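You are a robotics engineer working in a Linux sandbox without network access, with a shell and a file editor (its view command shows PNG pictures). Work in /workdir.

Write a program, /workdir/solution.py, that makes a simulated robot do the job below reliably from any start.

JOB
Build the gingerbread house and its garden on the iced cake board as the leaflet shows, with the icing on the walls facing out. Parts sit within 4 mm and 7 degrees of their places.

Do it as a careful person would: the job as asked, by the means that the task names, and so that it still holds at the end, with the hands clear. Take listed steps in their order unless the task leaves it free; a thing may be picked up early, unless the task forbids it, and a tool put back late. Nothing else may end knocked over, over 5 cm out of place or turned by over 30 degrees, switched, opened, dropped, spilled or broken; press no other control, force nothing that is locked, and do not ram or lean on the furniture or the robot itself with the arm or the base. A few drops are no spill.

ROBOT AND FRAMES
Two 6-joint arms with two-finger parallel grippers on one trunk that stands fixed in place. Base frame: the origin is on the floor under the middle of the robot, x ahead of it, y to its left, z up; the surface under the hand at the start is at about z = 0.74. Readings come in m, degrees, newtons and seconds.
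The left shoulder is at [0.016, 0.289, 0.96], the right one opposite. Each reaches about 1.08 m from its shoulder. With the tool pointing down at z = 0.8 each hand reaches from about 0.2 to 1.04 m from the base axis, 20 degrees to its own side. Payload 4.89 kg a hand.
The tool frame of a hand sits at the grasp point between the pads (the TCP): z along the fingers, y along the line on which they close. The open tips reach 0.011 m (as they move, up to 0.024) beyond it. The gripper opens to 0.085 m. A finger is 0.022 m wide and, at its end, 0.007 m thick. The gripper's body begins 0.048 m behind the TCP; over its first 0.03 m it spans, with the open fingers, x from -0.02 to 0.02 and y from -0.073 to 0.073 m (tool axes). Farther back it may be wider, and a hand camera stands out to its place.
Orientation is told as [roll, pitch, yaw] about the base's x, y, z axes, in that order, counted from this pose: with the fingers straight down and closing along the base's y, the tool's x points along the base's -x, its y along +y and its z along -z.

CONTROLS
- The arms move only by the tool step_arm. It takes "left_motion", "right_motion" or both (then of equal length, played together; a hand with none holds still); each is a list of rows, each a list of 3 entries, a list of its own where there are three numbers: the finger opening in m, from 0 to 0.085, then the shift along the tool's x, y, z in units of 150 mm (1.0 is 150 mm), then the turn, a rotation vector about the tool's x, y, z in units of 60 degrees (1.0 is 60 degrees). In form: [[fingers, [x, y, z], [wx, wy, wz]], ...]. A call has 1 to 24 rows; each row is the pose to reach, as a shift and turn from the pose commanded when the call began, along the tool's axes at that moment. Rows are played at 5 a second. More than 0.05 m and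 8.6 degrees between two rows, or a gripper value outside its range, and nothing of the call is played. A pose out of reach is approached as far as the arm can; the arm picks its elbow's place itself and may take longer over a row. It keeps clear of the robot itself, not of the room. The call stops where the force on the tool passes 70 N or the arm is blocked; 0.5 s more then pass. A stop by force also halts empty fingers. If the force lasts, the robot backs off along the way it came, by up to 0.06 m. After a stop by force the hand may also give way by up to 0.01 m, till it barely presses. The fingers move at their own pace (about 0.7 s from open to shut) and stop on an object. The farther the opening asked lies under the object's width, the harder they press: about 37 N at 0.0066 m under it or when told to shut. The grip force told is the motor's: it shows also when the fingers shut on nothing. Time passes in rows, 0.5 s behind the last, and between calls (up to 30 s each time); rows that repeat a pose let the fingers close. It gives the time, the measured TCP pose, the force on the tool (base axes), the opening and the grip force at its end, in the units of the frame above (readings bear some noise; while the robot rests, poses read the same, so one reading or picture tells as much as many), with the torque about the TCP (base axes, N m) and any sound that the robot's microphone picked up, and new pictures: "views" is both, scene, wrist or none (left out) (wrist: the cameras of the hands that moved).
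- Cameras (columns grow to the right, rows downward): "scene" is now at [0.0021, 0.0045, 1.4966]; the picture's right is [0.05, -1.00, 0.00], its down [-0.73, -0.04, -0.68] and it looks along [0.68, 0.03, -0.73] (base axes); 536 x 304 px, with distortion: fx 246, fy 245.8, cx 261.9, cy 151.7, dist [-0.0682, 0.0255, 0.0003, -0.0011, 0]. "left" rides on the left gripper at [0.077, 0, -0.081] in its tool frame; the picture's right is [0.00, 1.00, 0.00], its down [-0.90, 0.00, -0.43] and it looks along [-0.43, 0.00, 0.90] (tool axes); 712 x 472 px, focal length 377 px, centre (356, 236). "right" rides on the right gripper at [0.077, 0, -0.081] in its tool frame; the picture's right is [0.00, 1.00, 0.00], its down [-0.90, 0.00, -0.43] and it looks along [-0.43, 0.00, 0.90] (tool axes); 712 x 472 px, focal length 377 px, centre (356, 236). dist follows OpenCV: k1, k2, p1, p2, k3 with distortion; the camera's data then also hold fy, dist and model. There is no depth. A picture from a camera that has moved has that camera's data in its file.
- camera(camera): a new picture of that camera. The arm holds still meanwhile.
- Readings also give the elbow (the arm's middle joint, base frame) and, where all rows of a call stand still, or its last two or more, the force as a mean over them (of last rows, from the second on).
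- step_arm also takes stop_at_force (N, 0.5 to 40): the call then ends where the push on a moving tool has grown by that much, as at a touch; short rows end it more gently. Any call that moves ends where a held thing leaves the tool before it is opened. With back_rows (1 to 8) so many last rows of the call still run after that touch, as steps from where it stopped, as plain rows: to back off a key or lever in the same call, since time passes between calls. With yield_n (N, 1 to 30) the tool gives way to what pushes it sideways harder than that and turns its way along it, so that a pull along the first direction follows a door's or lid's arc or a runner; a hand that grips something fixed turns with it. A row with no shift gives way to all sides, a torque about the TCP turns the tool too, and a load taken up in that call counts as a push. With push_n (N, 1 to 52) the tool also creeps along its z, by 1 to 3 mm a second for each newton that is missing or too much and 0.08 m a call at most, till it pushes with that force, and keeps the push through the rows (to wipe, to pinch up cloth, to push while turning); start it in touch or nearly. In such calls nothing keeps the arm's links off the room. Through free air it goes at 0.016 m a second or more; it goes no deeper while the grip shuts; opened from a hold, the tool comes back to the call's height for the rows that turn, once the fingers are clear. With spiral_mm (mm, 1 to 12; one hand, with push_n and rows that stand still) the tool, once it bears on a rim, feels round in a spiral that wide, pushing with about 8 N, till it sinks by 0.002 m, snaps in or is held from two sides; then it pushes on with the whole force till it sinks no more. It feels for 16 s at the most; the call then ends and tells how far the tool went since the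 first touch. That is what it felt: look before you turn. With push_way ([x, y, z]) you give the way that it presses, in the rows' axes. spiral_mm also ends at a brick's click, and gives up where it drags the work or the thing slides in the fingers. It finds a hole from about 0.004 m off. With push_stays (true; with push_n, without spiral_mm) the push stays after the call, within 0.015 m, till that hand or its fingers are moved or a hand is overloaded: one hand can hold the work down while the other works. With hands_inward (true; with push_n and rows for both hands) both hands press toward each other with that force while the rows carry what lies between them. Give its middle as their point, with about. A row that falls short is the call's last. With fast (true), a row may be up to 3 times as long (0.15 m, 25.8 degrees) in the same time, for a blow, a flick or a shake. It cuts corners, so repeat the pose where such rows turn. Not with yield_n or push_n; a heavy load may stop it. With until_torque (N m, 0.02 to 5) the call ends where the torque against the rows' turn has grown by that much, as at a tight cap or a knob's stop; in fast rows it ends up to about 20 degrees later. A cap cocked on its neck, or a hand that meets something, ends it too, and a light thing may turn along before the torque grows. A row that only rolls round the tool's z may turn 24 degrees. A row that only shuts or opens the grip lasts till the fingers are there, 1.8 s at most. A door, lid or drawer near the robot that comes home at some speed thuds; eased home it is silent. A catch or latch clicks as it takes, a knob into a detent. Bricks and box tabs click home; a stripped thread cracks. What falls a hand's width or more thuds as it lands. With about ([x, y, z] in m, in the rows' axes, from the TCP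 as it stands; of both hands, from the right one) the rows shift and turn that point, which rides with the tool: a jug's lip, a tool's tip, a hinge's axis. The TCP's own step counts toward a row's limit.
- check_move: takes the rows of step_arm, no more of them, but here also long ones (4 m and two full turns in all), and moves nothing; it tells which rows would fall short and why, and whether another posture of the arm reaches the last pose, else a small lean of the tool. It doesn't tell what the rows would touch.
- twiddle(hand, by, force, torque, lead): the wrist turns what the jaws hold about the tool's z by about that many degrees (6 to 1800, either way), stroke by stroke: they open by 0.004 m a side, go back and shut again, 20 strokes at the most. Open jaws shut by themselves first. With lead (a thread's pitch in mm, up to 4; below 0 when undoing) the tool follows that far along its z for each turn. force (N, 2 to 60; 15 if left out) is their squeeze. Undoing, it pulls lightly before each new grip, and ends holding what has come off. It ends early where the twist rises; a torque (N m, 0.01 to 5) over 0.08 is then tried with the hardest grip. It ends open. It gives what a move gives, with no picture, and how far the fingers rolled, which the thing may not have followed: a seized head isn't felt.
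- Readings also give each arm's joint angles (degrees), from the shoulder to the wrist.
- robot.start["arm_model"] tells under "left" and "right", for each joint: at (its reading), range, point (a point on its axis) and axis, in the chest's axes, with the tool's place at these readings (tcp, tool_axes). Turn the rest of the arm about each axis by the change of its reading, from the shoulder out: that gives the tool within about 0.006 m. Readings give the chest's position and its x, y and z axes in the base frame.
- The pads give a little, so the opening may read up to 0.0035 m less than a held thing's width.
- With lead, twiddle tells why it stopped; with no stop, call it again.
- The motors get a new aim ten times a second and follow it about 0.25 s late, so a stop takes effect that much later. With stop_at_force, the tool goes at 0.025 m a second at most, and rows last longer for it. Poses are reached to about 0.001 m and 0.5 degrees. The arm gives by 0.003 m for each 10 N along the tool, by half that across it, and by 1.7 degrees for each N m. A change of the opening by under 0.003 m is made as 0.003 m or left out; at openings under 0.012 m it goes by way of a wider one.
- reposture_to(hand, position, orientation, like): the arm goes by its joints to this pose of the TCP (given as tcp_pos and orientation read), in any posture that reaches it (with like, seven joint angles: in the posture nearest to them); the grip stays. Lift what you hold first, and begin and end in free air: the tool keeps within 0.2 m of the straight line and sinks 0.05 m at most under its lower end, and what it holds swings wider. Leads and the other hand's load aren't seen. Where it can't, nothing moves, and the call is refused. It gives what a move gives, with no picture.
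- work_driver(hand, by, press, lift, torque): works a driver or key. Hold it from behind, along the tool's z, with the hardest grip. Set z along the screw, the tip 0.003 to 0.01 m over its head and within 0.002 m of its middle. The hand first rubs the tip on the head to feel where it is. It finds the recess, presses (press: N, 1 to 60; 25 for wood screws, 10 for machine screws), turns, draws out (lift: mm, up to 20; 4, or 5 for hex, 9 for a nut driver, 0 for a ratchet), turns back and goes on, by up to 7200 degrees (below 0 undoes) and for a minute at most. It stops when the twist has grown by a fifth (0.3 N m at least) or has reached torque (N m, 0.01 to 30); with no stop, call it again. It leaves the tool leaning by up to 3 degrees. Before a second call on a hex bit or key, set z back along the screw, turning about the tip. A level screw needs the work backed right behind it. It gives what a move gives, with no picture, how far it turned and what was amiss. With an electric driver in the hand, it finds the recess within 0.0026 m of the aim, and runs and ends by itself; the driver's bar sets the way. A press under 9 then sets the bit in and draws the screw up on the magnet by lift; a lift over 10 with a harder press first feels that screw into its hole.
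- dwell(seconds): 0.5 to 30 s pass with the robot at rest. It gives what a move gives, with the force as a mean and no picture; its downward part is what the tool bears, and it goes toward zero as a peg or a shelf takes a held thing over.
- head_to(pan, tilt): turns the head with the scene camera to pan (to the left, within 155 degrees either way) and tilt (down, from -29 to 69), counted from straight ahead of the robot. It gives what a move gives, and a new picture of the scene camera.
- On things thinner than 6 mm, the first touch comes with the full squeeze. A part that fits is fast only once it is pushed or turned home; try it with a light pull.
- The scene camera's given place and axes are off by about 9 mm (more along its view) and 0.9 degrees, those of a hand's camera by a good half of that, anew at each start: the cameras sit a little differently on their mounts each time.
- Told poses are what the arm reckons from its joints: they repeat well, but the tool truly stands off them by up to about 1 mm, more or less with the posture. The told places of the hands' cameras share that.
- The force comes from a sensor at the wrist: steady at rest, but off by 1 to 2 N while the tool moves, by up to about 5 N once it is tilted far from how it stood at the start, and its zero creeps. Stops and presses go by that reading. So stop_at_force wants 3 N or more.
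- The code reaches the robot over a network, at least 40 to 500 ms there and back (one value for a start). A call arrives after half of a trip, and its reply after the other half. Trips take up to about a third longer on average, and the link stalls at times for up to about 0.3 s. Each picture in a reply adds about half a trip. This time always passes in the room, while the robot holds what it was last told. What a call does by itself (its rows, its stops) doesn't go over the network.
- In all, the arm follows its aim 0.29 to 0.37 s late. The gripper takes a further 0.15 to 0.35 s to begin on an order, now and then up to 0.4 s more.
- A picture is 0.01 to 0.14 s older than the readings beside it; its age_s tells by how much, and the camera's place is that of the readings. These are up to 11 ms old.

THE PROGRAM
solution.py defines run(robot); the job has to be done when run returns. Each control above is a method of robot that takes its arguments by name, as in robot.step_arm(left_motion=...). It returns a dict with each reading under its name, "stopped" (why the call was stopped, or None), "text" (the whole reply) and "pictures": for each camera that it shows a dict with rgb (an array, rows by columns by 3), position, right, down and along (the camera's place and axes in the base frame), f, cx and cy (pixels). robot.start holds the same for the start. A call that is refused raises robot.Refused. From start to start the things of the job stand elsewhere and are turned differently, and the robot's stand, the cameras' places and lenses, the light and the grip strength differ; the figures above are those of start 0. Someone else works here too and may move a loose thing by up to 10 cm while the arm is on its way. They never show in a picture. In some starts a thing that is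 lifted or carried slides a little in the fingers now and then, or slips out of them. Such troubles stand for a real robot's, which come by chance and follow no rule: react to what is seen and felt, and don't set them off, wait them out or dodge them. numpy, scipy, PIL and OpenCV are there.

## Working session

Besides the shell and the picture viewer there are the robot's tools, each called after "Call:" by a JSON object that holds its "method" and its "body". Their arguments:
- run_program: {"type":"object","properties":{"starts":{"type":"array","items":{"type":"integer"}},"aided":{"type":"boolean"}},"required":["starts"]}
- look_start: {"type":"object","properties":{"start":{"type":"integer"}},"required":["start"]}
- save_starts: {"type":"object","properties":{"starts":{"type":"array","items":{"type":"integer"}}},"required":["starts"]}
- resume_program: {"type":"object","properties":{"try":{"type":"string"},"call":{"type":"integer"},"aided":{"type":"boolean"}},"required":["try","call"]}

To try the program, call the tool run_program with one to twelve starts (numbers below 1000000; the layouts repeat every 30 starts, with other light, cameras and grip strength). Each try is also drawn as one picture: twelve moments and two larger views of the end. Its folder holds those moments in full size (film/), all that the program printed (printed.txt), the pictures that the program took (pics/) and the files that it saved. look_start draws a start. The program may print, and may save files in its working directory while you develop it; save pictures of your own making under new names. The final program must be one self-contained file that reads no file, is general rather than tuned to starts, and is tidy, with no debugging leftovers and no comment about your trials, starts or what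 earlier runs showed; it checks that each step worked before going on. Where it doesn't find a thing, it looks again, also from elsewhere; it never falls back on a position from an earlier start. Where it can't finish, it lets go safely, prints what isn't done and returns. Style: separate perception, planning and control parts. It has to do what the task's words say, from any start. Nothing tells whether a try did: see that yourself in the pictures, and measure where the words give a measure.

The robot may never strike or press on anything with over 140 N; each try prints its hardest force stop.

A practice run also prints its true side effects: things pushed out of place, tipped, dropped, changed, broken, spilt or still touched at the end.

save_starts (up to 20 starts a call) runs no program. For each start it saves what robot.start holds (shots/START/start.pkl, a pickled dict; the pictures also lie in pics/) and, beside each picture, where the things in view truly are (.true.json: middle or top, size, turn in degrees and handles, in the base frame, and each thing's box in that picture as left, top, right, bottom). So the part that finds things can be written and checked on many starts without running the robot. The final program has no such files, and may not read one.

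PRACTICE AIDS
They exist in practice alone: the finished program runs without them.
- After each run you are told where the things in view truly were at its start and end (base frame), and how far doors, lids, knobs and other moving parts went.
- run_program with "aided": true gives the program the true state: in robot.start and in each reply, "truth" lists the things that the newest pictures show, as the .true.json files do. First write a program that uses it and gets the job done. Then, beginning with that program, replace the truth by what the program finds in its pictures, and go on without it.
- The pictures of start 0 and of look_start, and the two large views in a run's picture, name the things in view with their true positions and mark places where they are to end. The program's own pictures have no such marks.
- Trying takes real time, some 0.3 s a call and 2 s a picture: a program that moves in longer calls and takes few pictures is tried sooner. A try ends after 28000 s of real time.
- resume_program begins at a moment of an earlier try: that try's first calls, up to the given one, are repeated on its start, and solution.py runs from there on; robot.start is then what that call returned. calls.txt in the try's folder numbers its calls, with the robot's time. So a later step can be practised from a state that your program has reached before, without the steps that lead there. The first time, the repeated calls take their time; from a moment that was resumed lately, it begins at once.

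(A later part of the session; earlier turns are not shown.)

```bash
cd /workdir && wc -l src/* && cat src/10_geometry* src/20_kit*
```

```text
  223 src/10_geometry.py
  237 src/20_kit.py
  311 src/30_vision.py
  197 src/35_search.py
  163 src/38_world.py
  309 src/40_planning.py
  239 src/50_control.py
  353 src/60_job.py
 2032 total
"""Builds the gingerbread house and its garden with two arms.

The kit is known as a set of solid models. The hand cameras are calibrated on the cake
board, and each part is found by fitting its outline to the pictures. One hand carries a
part to just over its place while the other looks on; the part is lined up by what both
cameras see, lowered under a force guard, and checked before and after it is let go.

Sections: geometry, the kit, perception, planning, control, the job.
Poses are 4 x 4 matrices in metres; the kit's own measures are written in millimetres.
"""
import functools
import itertools
from dataclasses import dataclass

import cv2
import numpy as np
from scipy import ndimage
from scipy.spatial import ConvexHull, cKDTree
from scipy.spatial.distance import cdist
from scipy.spatial.transform import Rotation

MM = 0.001
X, Y, Z = np.eye(3)


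# ======================================================================================
# Geometry
# ======================================================================================

def pose(position=(0, 0, 0), rotation=None):
    result = np.eye(4)
    result[:3, 3] = position
    if rotation is not None:
        result[:3, :3] = rotation
    return result


def shift(x=0.0, y=0.0, z=0.0):
    """A translation given in millimetres."""
    return pose(np.array([x, y, z]) * MM)


def spin(vector):
    return Rotation.from_rotvec(vector).as_matrix()


def turn(axis, degrees):
    return pose(rotation=spin(np.radians(degrees) * axis))


def inverse(frame):
    rotation = frame[:3, :3].T
    return pose(-rotation @ frame[:3, 3], rotation)


def squared(frame):
    """A pose with its axes made exactly square again."""
    u, _, v = np.linalg.svd(frame[:3, :3])
    return pose(frame[:3, 3], u @ v)


def apply(frame, points):
    return points @ frame[:3, :3].T + frame[:3, 3]


def unit(vector):
    return vector / (np.linalg.norm(vector, axis=-1, keepdims=True) + 1e-12)


def turn_vector(rotation):
    return Rotation.from_matrix(rotation).as_rotvec()


def swing(a, b):
    """The shortest rotation that takes direction a to direction b."""
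    axis = np.cross(a, b)
    angle = np.arctan2(np.linalg.norm(axis), a @ b)
    if np.linalg.norm(axis) < 1e-9:
        axis = np.cross(a, X if abs(a[0]) < 0.9 else Y)
    return spin(unit(axis) * angle)


def gap(a, b):
    """Distance (m) and angle (degrees) between two poses."""
    cosine = np.clip((np.trace(a[:3, :3].T @ b[:3, :3]) - 1) / 2, -1, 1)
    return np.linalg.norm(a[:3, 3] - b[:3, 3]), np.degrees(np.arccos(cosine))


def wrap(degrees):
    return (degrees + 180) % 360 - 180


def bearing(degrees):
    return np.array([np.cos(np.radians(degrees)), np.sin(np.radians(degrees)), 0.0])


def crossings(points, a, b):
    """For the even-odd rule: is each edge a-b crossed by a ray to the right of each point?"""
    u, v = np.ascontiguousarray(points.T, np.float32)
    (u0, v0), (u1, v1) = (np.float32(ends[:, :2].T[..., None]) for ends in (a, b))
    return ((v0 > v) != (v1 > v)) & (u < u0 + (v - v0) * ((u1 - u0) / (v1 - v0 + 1e-12)))


class Solid:
    """A polyhedron of one colour. A face is a list of loops, anticlockwise from outside."""

    def __init__(self, vertices, faces, colour):
        self.vertices = np.asarray(vertices, float) * MM
        self.loops, self.colour = faces, colour
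        edges = [(a, b, number) for number, loops in enumerate(faces) for loop in loops
                 for a, b in zip(loop, loop[1:] + loop[:1])]
        self.tail, self.head, self.face = np.array(edges).T
        owner = {(a, b): number for a, b, number in edges}
        self.neighbour = np.array([owner[b, a] for a, b, _ in edges])
        self.borders = np.float32(self.face == np.arange(len(faces))[:, None])
        spans = np.cross(self.vertices[self.tail], self.vertices[self.head]) / 2
        areas = self.borders @ spans
        self.normal, self.area = unit(areas), np.linalg.norm(areas, axis=1)
        self.anchor = self.vertices[self.tail[self.borders.argmax(1)]]

    def edge_samples(self, spacing):
        """Rows of point, direction, the normals on both sides and a weight."""
        rows = []
        for edge in np.flatnonzero(self.tail < self.head):
            a, b = self.vertices[self.tail[edge]], self.vertices[self.head[edge]]
            length = np.linalg.norm(b - a)
            count = max(1, round(length / spacing))
            rest = [*(b - a) / length, *self.normal[self.face[edge]],
                    *self.normal[self.neighbour[edge]], length / count / spacing]
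            rows += [[*(a + (b - a) * (k + 0.5) / count), *rest] for k in range(count)]
        return np.array(rows)

    def face_samples(self, spacing):
        """Rows of point, normal and area, spread over the surface."""
        rows = []
        for number, normal in enumerate(self.normal):
            axes, own = swing(Z, normal), self.face == number
            a, b = self.vertices[self.tail[own]] @ axes, self.vertices[self.head[own]] @ axes
            ticks = [np.linspace(low, high, 2 * max(1, round((high - low) / spacing)) + 1)[1::2]
                     for low, high in zip(a.min(0), a.max(0))]
            grid = np.stack(np.meshgrid(*ticks), -1).reshape(-1, 3)
            grid = grid[crossings(grid[:, :2], a, b).sum(0) % 2 == 1] @ axes.T
            rest = [*normal, self.area[number] / max(1, len(grid))]
            rows.append(np.hstack([grid, np.tile(rest, (len(grid), 1))]))
        return np.vstack(rows)


def loft(layers, colour, frame=np.eye(4)):
    """A solid through layers (height, loops) whose loops match point for point."""
    vertices = np.array([(x, y, z) for z, loops in layers for loop in loops for x, y in loop])
    ends = np.cumsum([0] + [len(loop) for loop in layers[0][1]])
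    rings, size = [list(range(a, b)) for a, b in zip(ends, ends[1:])], int(ends[-1])
    top = size * (len(layers) - 1)
    faces = [[ring[::-1] for ring in rings], [[i + top for i in ring] for ring in rings]]
    faces += [[[a + k, b + k, b + k + size, a + k + size]] for k in range(0, top, size)
              for ring in rings for a, b in zip(ring, ring[1:] + ring[:1])]
    return Solid(apply(frame, vertices * MM) / MM, faces, colour)


def prism(loops, low, high, colour, frame=np.eye(4)):
    return loft([(low, loops), (high, loops)], colour, frame)


def circle(radius, sides=20):
    return [radius * bearing(360 * k / sides)[:2] for k in range(sides)]


def rectangle(x0, x1, y0, y1):
    return [(x0, y0), (x1, y0), (x1, y1), (x0, y1)]


def lathe(profile, colour, frame=np.eye(4), sides=20):
    return loft([(z, [circle(radius, sides)]) for radius, z in profile], colour, frame)


def block(low, high, colour):
    return prism([rectangle(low[0], high[0], low[1], high[1])], low[2], high[2], colour)


def thinned(points, spacing):
    """Indices of points that stand about so far apart."""
    return np.unique(np.round(points / spacing), axis=0, return_index=True)[1]


class Shape:
    """Solids that move together, with samples of their edges and surfaces."""

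    def __init__(self, solids, bevel=0.25, spacing=3):
        self.solids, self.bevel = solids, bevel * MM
        edges = [solid.edge_samples(0.8 * spacing * MM) for solid in solids]
        self.edges = np.vstack(edges)
        self.edge_colour = np.repeat([s.colour for s in solids], [len(e) for e in edges])
        faces = [solid.face_samples(spacing * MM) for solid in solids]
        self.faces = np.vstack(faces)
        self.face_colour = np.repeat([s.colour for s in solids], [len(f) for f in faces])
        vertices = np.vstack([solid.vertices for solid in solids])
        self.corners = vertices[ConvexHull(vertices).vertices]
        self.middle = (vertices.min(0) + vertices.max(0)) / 2
        self.radius = np.linalg.norm(vertices - self.middle, axis=1).max()
        points = np.vstack([self.corners, self.edges[:, :3], self.faces[:, :3]])
        self.cloud = points[thinned(points, spacing * MM)]

    def squashed(self, axis, share):
        """This shape, shorter by a share along an axis."""
        scale = (np.eye(3) - share * np.outer(axis, axis)) / MM
        return Shape([Solid(s.vertices @ scale, s.loops, s.colour) for s in self.solids])


@dataclass(eq=False)
class Body:
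    shape: Shape
    pose: np.ndarray

    def cloud(self):
        return apply(self.pose, self.shape.cloud)

    def corners(self):
        return apply(self.pose, self.shape.corners)

    def middle(self):
        return apply(self.pose, self.shape.middle)


# ======================================================================================
# The hand, the kit, and the places that the leaflet gives the parts
# ======================================================================================

WHITE, BLACK, LAWN, STONE, GINGER, CHOCOLATE, AMBER, GREEN, RED, YELLOW = range(10)

FULLY_OPEN = 85     # finger openings are counted in millimetres
HOUSE_Y = 28        # the middle of the house on the board; the garden gate is toward -y
HALF_SPAN = 45      # from there to each wall
ROOF_SLOPE = 40
ROOF_APEX = 106
RIDGE_SEAT = 85
RIDGE_TOP = RIDGE_SEAT + 26
BOARD_HEIGHT = 8    # this and the next two are heights over the table
TRAY_HEIGHT = 10
STAND_HEIGHT = 33
TOLERANCE = 4, 7    # millimetres and degrees that a part may be off its place
TABLE_Z = 0.74
UPRIGHT = turn(X, 90)


def tip_reach(opening):
    """How far the fingertips stand beyond the TCP."""
    return np.interp(opening, (25, 45, 65, 85), (24, 22, 18, 11))


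@functools.lru_cache(maxsize=None)
def hand_boxes(opening):
    """The +y half of a hand as boxes in the tool frame: low corners and high corners."""
    y, tip = opening / 2, tip_reach(opening)
    knuckle = np.interp(opening, (0, 25, 45, 85), (68, 73, 74, 74))
    boxes = np.array([
        ((-11, y, tip - 38), (11, y + 7.5, tip)),                       # pad
        ((-8, y + 1, tip - 44), (8, y + 13, tip - 5)),                  # finger
        ((-19.5, y, tip - 62), (19.5, y + 15, tip - 36)),               # inner link
        ((-14, y, tip - 58), (14, min(y + 39, 74), tip - 42)),          # outer link, in steps
        ((-14, y, tip - 72), (14, min(y + 50, 74), tip - 58)),
        ((-14, 0, -96), (14, knuckle, tip - 72)),
        ((-20, -1, -102), (20, 42, -48)),                               # palm
        ((-38, -1, -190), (38, 38, -100)),                              # coupling
        ((-58, -1, -124), (-36, 20, -83)),                              # connector
        ((36, -1, -130), (62, 12, -102)),                               # camera bracket
        ((58, -1, -122), (100, 22, -76))], np.float32)                  # camera
    return boxes[:, 0], boxes[:, 1]


@functools.lru_cache(maxsize=None)
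def hand_shape(opening):
    boxes = list(zip(*hand_boxes(opening)))
    boxes += [((low[0], -high[1], low[2]), (high[0], -low[1], high[2])) for low, high in boxes]
    return Shape([block(low, high, BLACK) for low, high in boxes], 0, 12)


def mirrored(half):
    return half + [(-x, z) for x, z in reversed(half) if x > 0]


def biscuit(half_outline, colour, thickness=7, trim=()):
    """A standing biscuit: x along it, y through it, z up from its foot."""
    slab = prism([mirrored(half_outline)], -thickness / 2, thickness / 2, colour, UPRIGHT)
    return Shape([slab, *trim])


def on_slope(along, out):
    """The point of a gable that lies so far down its slope from the apex, and so far out."""
    cosine, sine, _ = bearing(ROOF_SLOPE)
    return along * cosine + out * sine, ROOF_APEX - along * sine + out * cosine


def gable_shape(with_door):
    doorway = [(7, 39), (13, 30), (13, 0)] * with_door
    arch = mirrored([(7, 39.6), (14, 30), (14, 2), (17.4, 2), (17.4, 32.5), (8.8, 43.4)])
    trim = [prism([arch], 3.5, 4.6, WHITE, UPRIGHT)] * with_door
    slot = [(39.4, 0), (40.9, 2.5), (40.9, 31.4), (49.1, 31.4), (49.1, 2.5), (50.6, 0)]
    tab = [on_slope(*p) for p in ((57, 0), (57, 10), (55, 13), (45, 13), (43, 10), (43, 0))]
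    notch = [(9.6, 98), (8.6, 96), (8.6, 90.2)]
    return biscuit(doorway + slot + [(62, 0), (62, 54)] + tab + notch, GINGER, trim=trim)


def rail(x, y, angle, length, width, height):
    """A ridge of icing; at angle 0 it runs along y."""
    half = [(width / 2, 0), (width / 2, height - 2.5), (width / 2 - 1.6, height)]
    frame = shift(x, y) @ turn(Z, angle) @ UPRIGHT
    return prism([mirrored(half)], -length / 2, length / 2, WHITE, frame)


def board_shape():
    """The cake board; z is counted from its lawn."""
    corners = [(125, 85), (-125, 85), (-125, -85), (125, -85)]
    lawn = [np.array(c) + 20 * bearing(90 * k + a)[:2]
            for k, c in enumerate(corners) for a in np.linspace(0, 90, 5)]
    solids = [prism([lawn], -0.2, 0, LAWN),
              lathe([(13, 0), (11, 9), (7, 16)], WHITE, shift(122, -70))]
    solids += [lathe([(6.6, 0), (6.5, 0.2)], STONE, shift(4 * (-1) ** k, -40 - 17 * k), 14)
               for k in range(4)]
    for side, way in itertools.product((-1, 1), repeat=2):
        solids += [rail(side * HALF_SPAN + way * 6.7, HOUSE_Y, 0, 63.4, 5.2, 8.8),
                   rail(side * HALF_SPAN, HOUSE_Y + way * 65, 90, 11.2, 4, 9),
                   rail(side * 56, -82 + way * 6.7, 90, 51.3, 5.2, 6),
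                   rail(side * 56 + way * 33, -82, 0, 11.2, 4.2, 6),
                   rail(side * 112 + way * 29, HOUSE_Y, 0, 11.2, 4.2, 7),
                   rail(side * 98, HOUSE_Y + way * 6.7, 90, 15.2, 5.2, 7),
                   rail(side * 126, HOUSE_Y + way * 6.7, 90, 15.2, 5.2, 7)]
    return Shape(solids, 0)


@dataclass(eq=False)
class Grip:
    frame: np.ndarray   # the tool's pose in the part's frame
    width: float        # of the part between the pads
    force: float        # newtons that it takes to hold the part well
    cost: float


def top_grips(width, force, floors, headings=(0, 180), spots=(0,), skew_cost=0):
    """Grips from above, upright or leaning, whose fingertips come down to one of the floors."""
    grips = []
    for floor, heading, spot, lean in itertools.product(floors, headings, spots,
                                                        (0, 14, -14, 27, -27, 40, -40)):
        cosine, sine, _ = bearing(abs(lean))
        frame = (shift(spot, 0, floor + 10 * cosine + 11 * sine) @ turn(Z, heading)
                 @ turn(Y, 180 + lean) @ shift(z=10 - tip_reach(width)))
        cost = ((lean / 11) ** 2 + abs(spot) / 10 + abs(floor - floors[0]) / 3
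                + skew_cost * abs(bearing(heading)[1]))
        grips.append(Grip(frame, width, force, cost))
    return grips


@dataclass(eq=False)
class Kind:
    name: str
    shape: Shape
    grips: list
    turns: tuple                    # turns about z that leave it as it is
    entry: float                    # how far short of its seat it first meets something
    holder: Shape = None            # what holds it on its tray
    height: float = TRAY_HEIGHT     # of its origin there
    icing: tuple = ()               # patches: side (y), range of |x|, range of z, whether iced
    give: float = 0                 # the share by which a grip presses it together

    @property
    def colour(self):
        return self.shape.solids[0].colour

    @property
    def round(self):
        return len(self.turns) > 2


def make_kinds():
    def rails(length):
        return Shape([rail(0, y, 90, length, 5.2, 8) for y in (-6.7, 6.7)], 0)

    def stand(top):
        return Shape([lathe([(14, top - 23), (14, top)], WHITE, sides=8)], 0)

    half, full = (0, 180), tuple(range(0, 360, 30))
    flats = np.arange(11.25, 360, 22.5)     # the sweets have sixteen sides
    pin = lathe([(0.6, -10), (1.8, -7), (1.8, 0)], BLACK, sides=10)
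    dome = [(8.6, 0), (8.4, 10), (7.2, 14), (4.6, 17), (1.5, 18)]
    boughs = [(26, 0), (26, 9), (17.5, 26), (21.5, 26), (13, 44), (16.3, 44)]
    holes = [rectangle(x - 4.8, x + 4.8, -8.3, 8.3)[::-1] for x in (-HALF_SPAN, HALF_SPAN)]
    roof = Shape([prism([rectangle(-68, 68, -48.9, 36.1), *holes], 0, 6, GINGER),
                  lathe([(11.2, 6), (11.2, 17), (8, 22)], RED)])
    wall = biscuit([(62, 0), (62, 62), (50.8, 62), (49.2, 59.5), (49.2, 30.6), (40.8, 30.6),
                    (40.8, 59.5), (39.2, 62)], GINGER)
    ridge = biscuit([(40.6, 0), (40.6, 4.5), (49.4, 4.5), (49.4, 0), (66, 0), (66, 26)],
                    CHOCOLATE, 16)
    tall = biscuit([(4.2, 30.5), (4.2, 2.5), (5.8, 0), *boughs, (0.5, 78)], GREEN)
    low = biscuit([*boughs, (8.7, 60), (5.8, 60), (4.2, 57.5), (4.2, 29.5)], GREEN)
    fence = biscuit([(30, 0), (30, 29), (24, 36), (18, 29), (12, 36), (6, 29), (0, 36)], GINGER)
    lollipop = Shape([lathe([(16, -4), (16, 4)], GINGER, shift(z=66) @ UPRIGHT, 28),
                      lathe([(0.8, 0), (2.1, 3), (2.1, 50)], WHITE, sides=10)])
    chimney = Shape([lathe([(9, 0), (9, 30)], AMBER), pin,
                     lathe([(10.5, 30), (10.5, 33), (7.5, 36)], WHITE)])
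    panes, middle, plain = ((22, 36), (19, 37)), ((0, 15), (25, 56)), ((18, 36), (15, 58))
    kinds = [
        Kind("roof panel", roof, top_grips(22, 2, (8,), full, skew_cost=4), (0,), 13,
             give=0.022),
        Kind("window gable", gable_shape(False), top_grips(7, 2, (70,)), half, 62, rails(72),
             icing=tuple((y, *p, p is middle) for y in (-1, 1) for p in (middle, plain))),
        Kind("door gable", gable_shape(True), top_grips(7, 2, (70,)), (0,), 62, rails(72),
             icing=((-1, *panes, True), (1, (0, 15), (44, 58), False))),
        Kind("side wall", wall, top_grips(7, 2, (43,)), (0,), 9, rails(72),
             icing=((-1, (7, 29), (16, 42), True), (1, *plain, False))),
        Kind("ridge bar", ridge, top_grips(16, 2, (7,)), half, 12),
        Kind("tall tree half", tall, top_grips(7, 1.6, (62, 60, 58)), half, 60, rails(40)),
        Kind("low tree half", low, top_grips(7, 1.6, (36, 42)), half, 7, rails(40)),
        Kind("fence", fence, top_grips(60, 1.6, (12, 15), (90, 270))
             + top_grips(7, 1.6, (19,), spots=(18, -18)), half, 6, rails(40)),
        Kind("lollipop", lollipop, top_grips(31.75, 1.3, (57,), (90, 270)), half, 16,
             stand(20), 13),
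        Kind("chimney", chimney, top_grips(20.65, 1.4, (20,), flats), full, 10, stand(0),
             STAND_HEIGHT)]
    kinds += [Kind(name + " gumdrop", Shape([lathe(dome, colour), pin]),
                   top_grips(16.9, 1.3, (2.5,), flats), full, 10, stand(0), STAND_HEIGHT)
              for name, colour in (("green", GREEN), ("yellow", YELLOW), ("red", RED))]
    return {kind.name: kind for kind in kinds}


# The slots of the kit's two racks: what stands in each, and where.
RACKS = (
    (("side wall", 0, -85), ("side wall", 0, -35), ("door gable", 0, 25), ("window gable", 0, 85)),
    (("low tree half", -42.5, -25), ("low tree half", 42.5, -25), ("fence", 127.5, -25),
     ("tall tree half", -42.5, 25), ("tall tree half", 42.5, 25), ("fence", 127.5, 25),
     ("yellow gumdrop", -57.5, -90), ("chimney", -7.5, -90), ("green gumdrop", 42.5, -90),
     ("red gumdrop", 92.5, -90), ("lollipop", 142.5, -90)))


@dataclass(eq=False)
class Place:
    kind: Kind
    pose: np.ndarray    # on the board
    supports: list      # the places whose parts carry this one


def make_places(kinds):
    """The places in the order of the leaflet's steps."""
    def at(name, x, y, z=0, heading=0, supports=(), tilt=0):
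        frame = shift(x, y, z) @ turn(Z, heading) @ turn(X, tilt)
        return Place(kinds[name], frame, list(supports))

    sides, (roof_x, roof_z) = (-1, 1), on_slope(50, 0)
    walls = [at("side wall", s * HALF_SPAN, HOUSE_Y, 0, s * 90) for s in sides]
    gables = [at("window gable", 0, HOUSE_Y + HALF_SPAN, 0, 180, walls),
              at("door gable", 0, HOUSE_Y - HALF_SPAN, 0, 0, walls)]
    ridge = at("ridge bar", 0, HOUSE_Y, RIDGE_SEAT, 90, gables)
    roofs = [at("roof panel", s * roof_x, HOUSE_Y, roof_z, s * 90, gables, ROOF_SLOPE)
             for s in sides]
    holes = {"chimney": 48, "green gumdrop": 16, "yellow gumdrop": -16, "red gumdrop": -48}
    sweets = [at(name, 0, HOUSE_Y + y, RIDGE_TOP, 0, [ridge]) for name, y in holes.items()]
    lows = [at("low tree half", s * 112, HOUSE_Y) for s in sides]
    talls = [at("tall tree half", s * 112, HOUSE_Y, 0, 90, [low]) for s, low in zip(sides, lows)]
    garden = [at("fence", s * 56, -82) for s in sides] + [at("lollipop", 122, -70)]
    return [*walls, *gables, ridge, *roofs, *sweets, *lows, *talls, *garden]
```

```bash
cd /workdir && cat src/30_vision* src/35_search*
```

```text
# ======================================================================================
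# Perception
# ======================================================================================

# How each material looks, from shade to shine: redness, yellowness and brightness.
SHADES = {
    WHITE: [(0.01, 0.04, 0.42), (-0.01, 0.06, 0.6), (0.01, 0.01, 0.7), (0, 0.01, 2)],
    BLACK: [(0.03, 0.04, 0), (0.01, 0.02, 0.26)],
    LAWN: [(-0.10, 0.28, 0.35), (-0.12, 0.25, 0.75), (-0.11, 0.23, 1.3)],
    STONE: [(0.20, 0.17, 0.3), (0.18, 0.12, 0.7), (0.10, 0.04, 1)],
    GINGER: [(0.27, 0.34, 0.2), (0.21, 0.22, 0.4), (0.20, 0.24, 1.2), (0.14, 0.13, 0.8)],
    CHOCOLATE: [(0.23, 0.16, 0.12), (0.13, 0.07, 0.42), (0.07, 0.03, 0.38), (0.07, 0.02, 0.62)],
    AMBER: [(0.15, 0.28, 0.4), (0.15, 0.30, 0.9), (0.14, 0.35, 1.5)],
    GREEN: [(-0.17, 0.27, 0.05), (-0.19, 0.15, 0.3), (-0.28, 0.25, 0.4), (-0.36, 0.30, 0.8),
            (-0.26, 0.21, 1.1)],
    RED: [(0.47, 0.34, 0.6), (0.38, 0.13, 1.4), (0.48, 0.05, 1.1), (0.40, 0.03, 0.6)],
    YELLOW: [(0.11, 0.43, 0.6), (0.09, 0.65, 1.2), (0.05, 0.50, 1.5)],
}
LOOKS_LIKE = {STONE: (GINGER, CHOCOLATE, AMBER), GINGER: (AMBER,)}
SHADE_ORIGIN, SHADE_STEP, SHADE_CELLS = (-0.6, -0.3, 0), (0.01, 0.01, 0.05), (130, 120, 36)


@functools.lru_cache(maxsize=None)
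def colour_tables():
    """For each material and each cell of the shades: how surely (0 to 255) it is of it."""
    weights = np.float32([1, 1, 0.15])
    cells = np.indices(SHADE_CELLS, np.float32).reshape(3, -1).T
    cells = (cells * np.float32(SHADE_STEP) + np.float32(SHADE_ORIGIN)) * weights
    distance = {}
    for colour, shades in SHADES.items():
        distance[colour], shades = np.float32(np.inf), np.float32(shades) * weights
        for a, b in zip(shades, shades[1:]):
            share = np.clip((cells - a) @ (b - a) / np.sum((b - a) ** 2), 0, 1)[:, None]
            distance[colour] = np.minimum(distance[colour],
                                          np.linalg.norm(cells - a - share * (b - a), axis=1))
    tables = {}
    for colour in SHADES:
        rivals = set(SHADES) - {colour, STONE, *LOOKS_LIKE.get(colour, ())}
        lead = np.min([distance[rival] for rival in rivals], axis=0) - distance[colour]
        tables[colour] = (255 * np.clip(0.5 + lead / 0.06, 0, 1)).astype(np.uint8)
    return tables


def camera_pose(picture):
    axes = np.array([picture["right"], picture["down"], picture["along"]]).T
    return squared(pose(picture["position"], axes))


def neutral_colour(picture):
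    """How the grey table looks to a camera."""
    pixels = np.asarray(picture["rgb"], float)[::4, ::4].reshape(-1, 3)
    grey = (np.ptp(pixels, axis=1) < 0.25 * pixels.max(1)) & (pixels.max(1) < 250)
    grey &= pixels.mean(1) > 0.55 * np.percentile(pixels.mean(1), 85)
    return np.median(pixels[grey], axis=0) if grey.sum() > 200 else np.full(3, 170.0)


class Camera:
    """A pinhole camera at a pose, with the hands that may hide things from it."""

    def __init__(self, picture, frame, hands=()):
        self.pose, self.hands = frame, list(hands)
        self.focal = picture["f"]
        self.centre = np.array([picture["cx"], picture["cy"]]) - 0.5
        self.size = np.array(np.shape(picture["rgb"])[1::-1])

    def project(self, points):
        local = apply(inverse(self.pose), points)
        return local[..., :2] / np.maximum(local[..., 2:], MM) * self.focal + self.centre

    def shows(self, pixels, margin=0):
        return np.all((pixels >= margin) & (pixels <= self.size - 1 - margin), axis=-1)

    def rays(self, pixels):
        local = np.column_stack([(pixels - self.centre) / self.focal, np.ones(len(pixels))])
        return local @ self.pose[:3, :3].T

    def cast(self, bodies, pixels):
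        """Which of the bodies (its index, else -1) and which colour each pixel should show."""
        depth = np.full(len(pixels), np.inf)
        owner, colour = np.full(len(pixels), -1), np.full(len(pixels), WHITE)
        rays, (u, v) = unit(self.rays(pixels)), np.ascontiguousarray(pixels.T)
        for index, body in enumerate([*bodies, *self.hands]):
            to_body = body.middle() - self.pose[:3, 3]
            if to_body @ to_body - np.max(rays @ to_body, initial=0) ** 2 > body.shape.radius ** 2:
                continue
            to_camera = inverse(self.pose) @ body.pose
            eye = inverse(to_camera)[:3, 3]
            for solid in body.shape.solids:
                local = apply(to_camera, solid.vertices)
                if local[:, 2].min() < 10 * MM:
                    continue
                flat = local[:, :2] / local[:, 2:] * self.focal + self.centre
                (u0, v0), (u1, v1) = flat.min(0), flat.max(0)
                near = np.flatnonzero((u > u0) & (u < u1) & (v > v0) & (v < v1))
                if not len(near):
                    continue
                crossed = crossings(pixels[near], flat[solid.tail], flat[solid.head])
                height = np.sum((solid.anchor - eye) * solid.normal, axis=1)
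                front = height < 0
                hit = (solid.borders[front] @ crossed.astype(np.float32)).astype(np.int8) & 1
                slant = np.minimum(solid.normal[front] @ body.pose[:3, :3].T @ rays[near].T, -1e-9)
                reach = np.where(hit, height[front, None] / slant, np.inf).min(0, initial=np.inf)
                closer = reach < np.minimum(depth[near], 3)
                near = near[closer]
                depth[near], owner[near], colour[near] = reach[closer], index, solid.colour
        return owner, colour

    def exposure(self, body, scene, chosen):
        """Where the chosen surface samples of a body show, and how many pixels each covers."""
        faces = body.shape.faces[chosen]
        to_eye = apply(inverse(body.pose), self.pose[:3, 3]) - faces[:, :3]
        facing = np.sum(unit(to_eye) * faces[:, 3:6], axis=1)
        area = faces[:, 6] * facing / np.sum(to_eye ** 2, axis=1)
        pixels = self.project(apply(body.pose, faces[:, :3]))
        seen = (area > 0) & self.shows(pixels, 3)
        owner, colour = self.cast(scene, pixels[seen])
        seen[seen] = (owner == scene.index(body)) & (colour == body.shape.face_colour[chosen][seen])
        return pixels, seen * area * self.focal ** 2


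class View(Camera):
    """A camera with its picture, whose colours are told against the neutral one."""

    def __init__(self, picture, frame, neutral, hands=()):
        super().__init__(picture, frame, hands)
        rgb = (np.asarray(picture["rgb"]) / neutral).astype(np.float32)
        if picture.get("dist") is not None:
            lens = np.array([[self.focal, 0, self.centre[0]], [0, self.focal, self.centre[1]], Z])
            rgb = cv2.undistort(rgb, lens, np.array(picture["dist"], float))
        self.rgb = cv2.GaussianBlur(rgb, (0, 0), 0.7)
        r, g, b = cv2.split(self.rgb)
        shades = (r - g) / (r + g + 0.08), (g - b) / (g + b + 0.08), np.maximum(r, g)
        cells = [((value - origin) / step + 0.5).astype(int)
                 for value, origin, step in zip(shades, SHADE_ORIGIN, SHADE_STEP)]
        self.cells = np.ravel_multi_index(cells, SHADE_CELLS, mode="clip").astype(np.int32)
        self.masks = {}

    def mask(self, colour):
        """How much each pixel is of this colour, from 0 to 255."""
        if colour not in self.masks:
            self.masks[colour] = colour_tables()[colour][self.cells]
        return self.masks[colour]

    def patches(self, colour):
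        """The mask of a colour with lines of icing filled in."""
        if (colour, "filled") not in self.masks:
            mask, disc = self.mask(colour), cv2.getStructuringElement(cv2.MORPH_ELLIPSE, (9, 9))
            self.masks[colour, "filled"] = cv2.morphologyEx(mask, cv2.MORPH_CLOSE, disc)
        return self.masks[colour, "filled"]

    def islands(self, colour):
        """The patches of a colour but for those that, like a floor, run out of the picture."""
        if (colour, "islands") not in self.masks:
            patches = self.patches(colour)
            labels = cv2.connectedComponents((patches > 75).astype(np.uint8))[1]
            rim = np.concatenate([labels[0], labels[-1], labels[:, 0], labels[:, -1]])
            self.masks[colour, "islands"] = patches * ~np.isin(labels, rim)
        return self.masks[colour, "islands"]

    def unhidden(self):
        """The mask of where no hand stands in the picture."""
        result = np.full(self.rgb.shape[:2], 255, np.uint8)
        for hand in self.hands:
            for solid in hand.shape.solids:
                points = apply(hand.pose, solid.vertices)
                if apply(inverse(self.pose), points)[:, 2].min() > 10 * MM:
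                    hull = cv2.convexHull(np.round(self.project(points)).astype(np.int32))
                    cv2.fillConvexPoly(result, hull, 0)
        return cv2.erode(result, np.ones((7, 7), np.uint8))


def sample(image, pixels):
    """Bilinear values of an image at a grid of pixel positions; of a mask, from 0 to 1."""
    values = cv2.remap(image, pixels.astype(np.float32), None, cv2.INTER_LINEAR,
                       borderMode=cv2.BORDER_REPLICATE)
    return values / np.float32(255 if image.dtype == np.uint8 else 1)


class Outline:
    """The points at which a body should stand out from what lies behind it in a view."""

    def __init__(self, view, body, scene):
        self.view, self.body = view, body
        edges = body.shape.edges
        to_eye = apply(inverse(body.pose), view.pose[:3, 3]) - edges[:, :3]
        left, right = (np.sum(to_eye * edges[:, k:k + 3], axis=1) > 0 for k in (6, 9))
        pixels = view.project(apply(body.pose, edges[:, :3]))
        keep = (left != right) & view.shows(pixels, 4) & (body.shape.edge_colour != BLACK)
        edges, pixels, colour = edges[keep], pixels[keep], body.shape.edge_colour[keep]
        forward = edges[:, 3:6] * np.where(left[keep], MM, -MM)[:, None]
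        along = view.project(apply(body.pose, edges[:, :3] + forward)) - pixels
        outward = unit(along)[:, ::-1] * (-1, 1)
        probes = pixels + np.array([-2.5, -0.3, 0.3, 2.5])[:, None, None] * outward
        owner, seen = (a.reshape(4, -1) for a in view.cast(scene, probes.reshape(-1, 2)))
        keep = ((owner[1] == scene.index(body)) & np.all(seen[:2] == colour, axis=0)
                & np.all((seen[2:] != colour) & (seen[2:] != BLACK), axis=0))
        rounded = edges[:, :3] - body.shape.bevel * unit(edges[:, 6:9] + edges[:, 9:12])
        self.points, self.outward, self.colour = rounded[keep], outward[keep], colour[keep]
        self.weight = np.minimum(1, edges[keep, 12] * np.linalg.norm(along[keep], axis=1) * 0.7)
        self.found = np.zeros(len(self.points), bool)
        self.target = pixels[keep]

    def pixels(self):
        return self.view.project(apply(self.body.pose, self.points))

    def match(self, reach):
        """Looks for the colour step within so many pixels across each point."""
        if not len(self.points):
            return
        steps = np.arange(-reach - 4, reach + 4.25, 0.5)
        pixels = self.pixels()
        line = pixels[:, None] + steps[:, None] * self.outward[:, None]
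        sideways = self.outward[:, None, ::-1] * (1, -1)
        rgb = sum(sample(self.view.rgb, line + k * sideways) for k in (-1, 0, 1)) / 3
        own = np.zeros(line.shape[:2], np.float32)
        for colour in np.unique(self.colour):
            own[self.colour == colour] = sample(self.view.mask(colour), line[self.colour == colour])
        own = ndimage.uniform_filter1d(own, 7, axis=1)
        dark = ndimage.uniform_filter1d(sample(self.view.mask(BLACK), line), 7, axis=1)
        slope = np.linalg.norm(rgb[:, 8:-6] - rgb[:, 6:-8], axis=2)
        before, here, after = slope[:, :-2], slope[:, 1:-1], slope[:, 2:]
        contrast = own[:, 3:-13] - own[:, 13:-3]
        valid = (here >= before) & (here > after) & (contrast > 0.3) & (dark[:, 13:-3] < 0.6)
        offsets = steps[8:-8]
        merit = valid * contrast * here / (here + 0.08) * np.exp(-0.5 * (offsets / reach) ** 2)
        best = np.arange(len(merit)), merit.argmax(1)
        bend = np.minimum(before[best] - 2 * here[best] + after[best], -1e-6)
        offset = offsets[best[1]] + np.clip(0.25 * (before[best] - after[best]) / bend, -0.5, 0.5)
        self.found = merit[best] > 0.05
        self.target = pixels + offset[:, None] * self.outward

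    def errors(self):
        return np.sum((self.target - self.pixels()) * self.outward, axis=1)

    def gradients(self):
        """The points in the base frame, and the pixels that each moves outward per metre."""
        points = apply(self.body.pose, self.points)
        local = apply(inverse(self.view.pose), points)
        inward = -np.sum(self.outward * local[:, :2], axis=1) / local[:, 2]
        gradient = np.column_stack([self.outward, inward]) * self.view.focal / local[:, 2:]
        return points, gradient @ self.view.pose[:3, :3].T


class Freedom:
    """Six unknowns of a fit. They move each group (frame, members) along that frame's axes."""

    def __init__(self, millimetres, degrees, *groups):
        self.spread = np.r_[np.ones(3) * millimetres * MM, np.radians(np.ones(3) * degrees)]
        self.groups = [(frame.copy(), members) for frame, members in groups]
        self.value = np.zeros(6)

    def columns(self, outline, points, gradient):
        result = np.zeros((len(points), 6))
        for frame, members in self.groups:
            sign = (outline.body in members) - (outline.view in members)
            if sign:
                moment = np.cross(points - frame[:3, 3], gradient)
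                result += sign * np.hstack([gradient @ frame[:3, :3], moment @ frame[:3, :3]])
        return result * self.spread

    def advance(self, step):
        self.value += step
        motion = step * self.spread
        for frame, members in self.groups:
            change = frame @ pose(motion[:3], spin(motion[3:])) @ inverse(frame)
            for member in members:
                member.pose = squared(change @ member.pose)


def own_freedom(thing, millimetres, degrees):
    return Freedom(millimetres, degrees, (thing.pose, [thing]))


def level_freedom(point, members, millimetres, degrees):
    """A freedom along the base's axes, turning about a point."""
    return Freedom(millimetres, degrees, (pose(point), members))


def fit(views, bodies, scene, freedoms, reaches=(10, 5, 3, 2)):
    """Moves bodies and cameras within their freedoms till the outlines lie on the pictures."""
    for reach in reaches:
        outlines = [Outline(view, body, scene) for view in views for body in bodies]
        for outline in outlines:
            outline.match(reach)
        for scale in (0.6 * reach, 0.35 * reach, 0.25 * reach):
            normal = np.eye(6 * len(freedoms))
            pull = -np.concatenate([freedom.value for freedom in freedoms])
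            for outline in outlines:
                if outline.found.any():
                    errors, (points, gradient) = outline.errors(), outline.gradients()
                    weight = outline.found * outline.weight / (1 + (errors / scale) ** 2) ** 2
                    rows = np.hstack([f.columns(outline, points, gradient) for f in freedoms])
                    weighted = rows.T * weight / max(1.0, 0.3 * reach) ** 2
                    normal += weighted @ rows
                    pull += weighted @ errors
            for freedom, step in zip(freedoms, np.linalg.solve(normal, pull).reshape(-1, 6)):
                freedom.advance(step)


def agreement(views, bodies, scene):
    """The share of the bodies' expected outlines that the pictures bear out."""
    good, total = 0.0, 3.0
    for view, body in itertools.product(views, bodies):
        outline = Outline(view, body, scene)
        outline.match(3)
        good += outline.weight @ (outline.found & (np.abs(outline.errors()) < 1.5))
        total += outline.weight.sum()
    return good / total


def spread_out(body, count):
    """Indices of about so many of a body's surface samples."""
    total = len(body.shape.faces)
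    return np.random.default_rng(0).permutation(total)[:count]


def coverage(views, body, scene):
    """The share of a body's surface in view that has the right colour."""
    good, total, chosen = 0.0, 1.0, spread_out(body, 240)
    colours = body.shape.face_colour[chosen]
    for view in views:
        pixels, area = view.exposure(body, scene, chosen)
        for colour in np.unique(colours):
            good += (area * (colours == colour)) @ sample(view.patches(colour), pixels[None])[0]
        total += area.sum()
    return good / total


@dataclass(eq=False)
class Part(Body):
    kind: Kind


def icing_match(views, part, scene):
    """From -1 to 1: how well the icing shows where it should, and only there. 0 if unseen."""
    x, _, z, _, side = (part.shape.faces[:, :5] / (MM, MM, MM, 1, 1)).T
    votes = []
    for face, (x0, x1), (z0, z1), iced in part.kind.icing:
        chosen = np.flatnonzero((side * face > 0.9) & (abs(x) > x0) & (abs(x) < x1)
                                & (z > z0) & (z < z1))
        pale, total = 0.0, 1e-6
        for view in views:
            if face * unit(view.pose[:3, 3] - part.middle()) @ part.pose[:3, 1] > 0.25:
                pixels, area = view.exposure(part, scene, chosen)
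                pale += area @ (1 - sample(view.mask(GINGER), pixels[None])[0])
                total += area.sum()
        votes.append(min(1, total / 200) * (1 if (pale / total > 0.12) == iced else -1))
    return sum(votes) / max(1, sum(map(abs, votes)))


class Carving:
    """Level layers of a patch of space, each telling where the views agree on a colour."""

    def __init__(self, views, centre, reach, step=2.5 * MM):
        self.views, self.step = views, step
        ticks = np.arange(-reach, reach, step)
        self.grid = np.stack(np.meshgrid(centre[0] + ticks, centre[1] + ticks, [0]), -1)[:, :, 0]
        self.layers = {}

    def covers(self, point, reach):
        return np.linalg.norm(point[:2] - self.grid[..., :2].mean((0, 1))) < reach

    def layer(self, colour, height):
        key = colour, round(height / self.step)
        if key not in self.layers:
            ayes, noes = 1e-3, 0
            for view in self.views:
                pixels = view.project(self.grid + key[1] * self.step * Z)
                shown = view.shows(pixels) * sample(view.unhidden, pixels)
                ayes += shown * sample(view.islands(colour), pixels)
                noes += shown * (1 - sample(view.patches(colour), pixels))
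            support = np.minimum(1, ayes / min(len(self.views), 2.5)) ** 2
            self.layers[key] = (np.exp(-3.5 * noes / (ayes + noes)) * support).astype(np.float32)
        return self.layers[key]

    def kernels(self, points, slabs):
        """For each slab of a turned shape: its inside less a rim around it."""
        half = int(np.abs(points[:, :2]).max() / self.step) + 6
        cells = np.round(points[:, :2] / self.step).astype(int) + half
        insides, rims = [], []
        for slab in slabs:
            inside = np.zeros((2 * half + 1,) * 2, np.uint8)
            inside[cells[slab, 1], cells[slab, 0]] = 1
            inside = cv2.morphologyEx(inside, cv2.MORPH_CLOSE, np.ones((3, 3), np.uint8))
            inside = ndimage.binary_fill_holes(inside)
            distance = cv2.distanceTransform((~inside).astype(np.uint8), cv2.DIST_L2, 3)
            insides.append(inside)
            rims.append((distance > 1.9) & (distance < 4.5))
        insides, rims = np.array(insides, np.float32), np.array(rims, np.float32)
        return insides / insides.sum() - 0.6 * rims / rims.sum()

    def candidates(self, bodies, headings, count):
        """The likeliest (score, level motion) for bodies that are given round the origin."""
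        colour, points = bodies[0].shape.solids[0].colour, []
        for body in bodies:
            faces = body.shape.faces[body.shape.face_colour == colour]
            points.append(apply(body.pose, faces[:, :3] - 1.5 * MM * faces[:, 3:6]))
        points = np.vstack(points)
        low, high = points[:, 2].min(), points[:, 2].max()
        layers = int(np.clip((high - low) / (7 * MM), 1, 6))
        heights = np.linspace(low, high, 2 * layers + 1)[1::2]
        slabs = [np.abs(points[:, 2] - height) < 3.5 * MM for height in heights]
        best = np.full(self.grid.shape[:2], -1.0, np.float32)
        turned = np.zeros_like(best)
        for heading in headings:
            kernels = self.kernels(apply(turn(Z, heading), points), slabs)
            score = sum(cv2.filter2D(self.layer(colour, height), -1, kernel,
                                     borderType=cv2.BORDER_CONSTANT)
                        for height, kernel in zip(heights, kernels))
            turned[score > best] = heading
            best = np.maximum(best, score)
        found = []
        while len(found) < count and best.max() > 0.12:
            cell = np.unravel_index(best.argmax(), best.shape)
            found.append((best[cell], pose(self.grid[cell]) @ turn(Z, float(turned[cell]))))
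            best[np.linalg.norm(self.grid - self.grid[cell], axis=2) < 7 * self.step] = 0
        return found


def overlaps(body, others):
    """Whether a body would take up a good deal of the room that another one takes."""
    cloud = body.cloud()[::5]
    for other in others:
        if np.linalg.norm(body.middle() - other.middle()) < body.shape.radius + other.shape.radius:
            near = cKDTree(other.cloud()).query(cloud, distance_upper_bound=4 * MM)[0]
            if np.isfinite(near).mean() > 0.45:
                return True
    return False


def distinct(parts, known):
    """The parts that overlap neither a known one nor one before them."""
    result = []
    for part in parts:
        if not overlaps(part, known + result):
            result.append(part)
    return result


def merit(views, part, scene):
    """From 0 to about 1: how well the pictures bear out a part at its pose."""
    return (agreement(views, [part], scene) * coverage(views, part, scene)
            * (1 + 0.3 * icing_match(views, part, scene)))


def try_pose(views, kind, frame, scene, exact):
    """Fits a part near a rough or exact pose, either way round; gives its merit and the part."""
    def fitted(start, reaches):
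        part = Part(kind.shape, start, kind)
        tilt, rise = (2, 1) if exact else (8, 6)
        for stage in (reaches, (3, 2)):
            freedom = level_freedom(part.middle(), [part], (5, 5, rise), (tilt, tilt, 8))
            fit(views, [part], scene + [part], [freedom], stage)
        return merit(views, part, scene + [part]), part

    results = [fitted(frame, (8, 5) if exact else (16, 12, 8, 5))]
    if 180 not in kind.turns and results[0][0] > 0.2:
        pivots = [pose()] + [pose(kind.shape.middle)] * int(abs(kind.shape.middle[1]) > 2 * MM)
        results += [fitted(results[0][1].pose @ pivot @ turn(Z, 180) @ inverse(pivot), ())
                    for pivot in pivots]
    return max(results, key=lambda result: result[0])


def find_rack(carvings, slots, table_z):
    """The parts that stand in a rack with these slots (kind, x, y), and the rack's holders."""
    def filled(frame):
        return [Part(kind.shape, frame @ shift(x, y, table_z / MM + kind.height), kind)
                for kind, x, y in slots]

    candidates = [(score, frame, carving.views) for carving in carvings
                  for score, frame in carving.candidates(filled(pose()), range(0, 360, 4), 2)]
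    best = 0.35, [], []
    for _, frame, views in sorted(candidates, key=lambda candidate: -candidate[0]):
        for half_turn in (0, 180):
            parts = filled(frame @ turn(Z, half_turn))
            holders = [Body(part.kind.holder, part.pose) for part in parts]
            scene = parts + holders
            fit(views, parts, scene, [level_freedom(frame[:3, 3], scene, (5, 5, 0.5), (0, 0, 4))])
            fit(views, parts, scene, [own_freedom(part, (1, 0.5, 0.3), 1) for part in parts], (3,))
            merits = np.array([merit(views, part, scene) for part in parts])
            if merits.mean() > best[0]:
                best = merits.mean(), list(itertools.compress(parts, merits > 0.35)), holders
            if best[0] > 0.62:
                return best[1:]
    return best[1:]


def find_parts(carvings, kind, count, scene, table_z, hints):
    """Up to so many parts of a kind, at the hinted poses or elsewhere in the carvings' patches."""
    parts = [body for body in scene if isinstance(body, Part)]
    tried = [try_pose(carving.views, kind, frame, scene, exact)
             for carving, frame, exact in itertools.product(carvings, hints, (True, False))
             if carving.covers(frame[:3, 3], 0.3)
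             and not overlaps(Body(kind.shape, frame), parts)]
    headings = [0] if kind.round else range(0, 180, 6)
    rest = pose(Z * (table_z + kind.height * MM) - kind.shape.middle * (1, 1, 0))
    candidates = [(score, frame @ rest, carving.views) for carving in carvings
                  for score, frame in carving.candidates([Body(kind.shape, rest)], headings, 24)]
    limit = len(tried) + 12
    for _, frame, views in sorted(candidates, key=lambda candidate: -candidate[0]):
        sure = distinct([part for score, part in tried if score > 0.68], parts)
        if len(tried) >= limit or len(sure) >= count and len(tried) > count:
            break
        if not overlaps(Body(kind.shape, frame), parts + sure):
            tried.append(try_pose(views, kind, frame, scene, kind.holder is not None))
    tried.sort(key=lambda pair: -pair[0])
    return distinct([part for score, part in tried if score > 0.45], parts)[:count]
```

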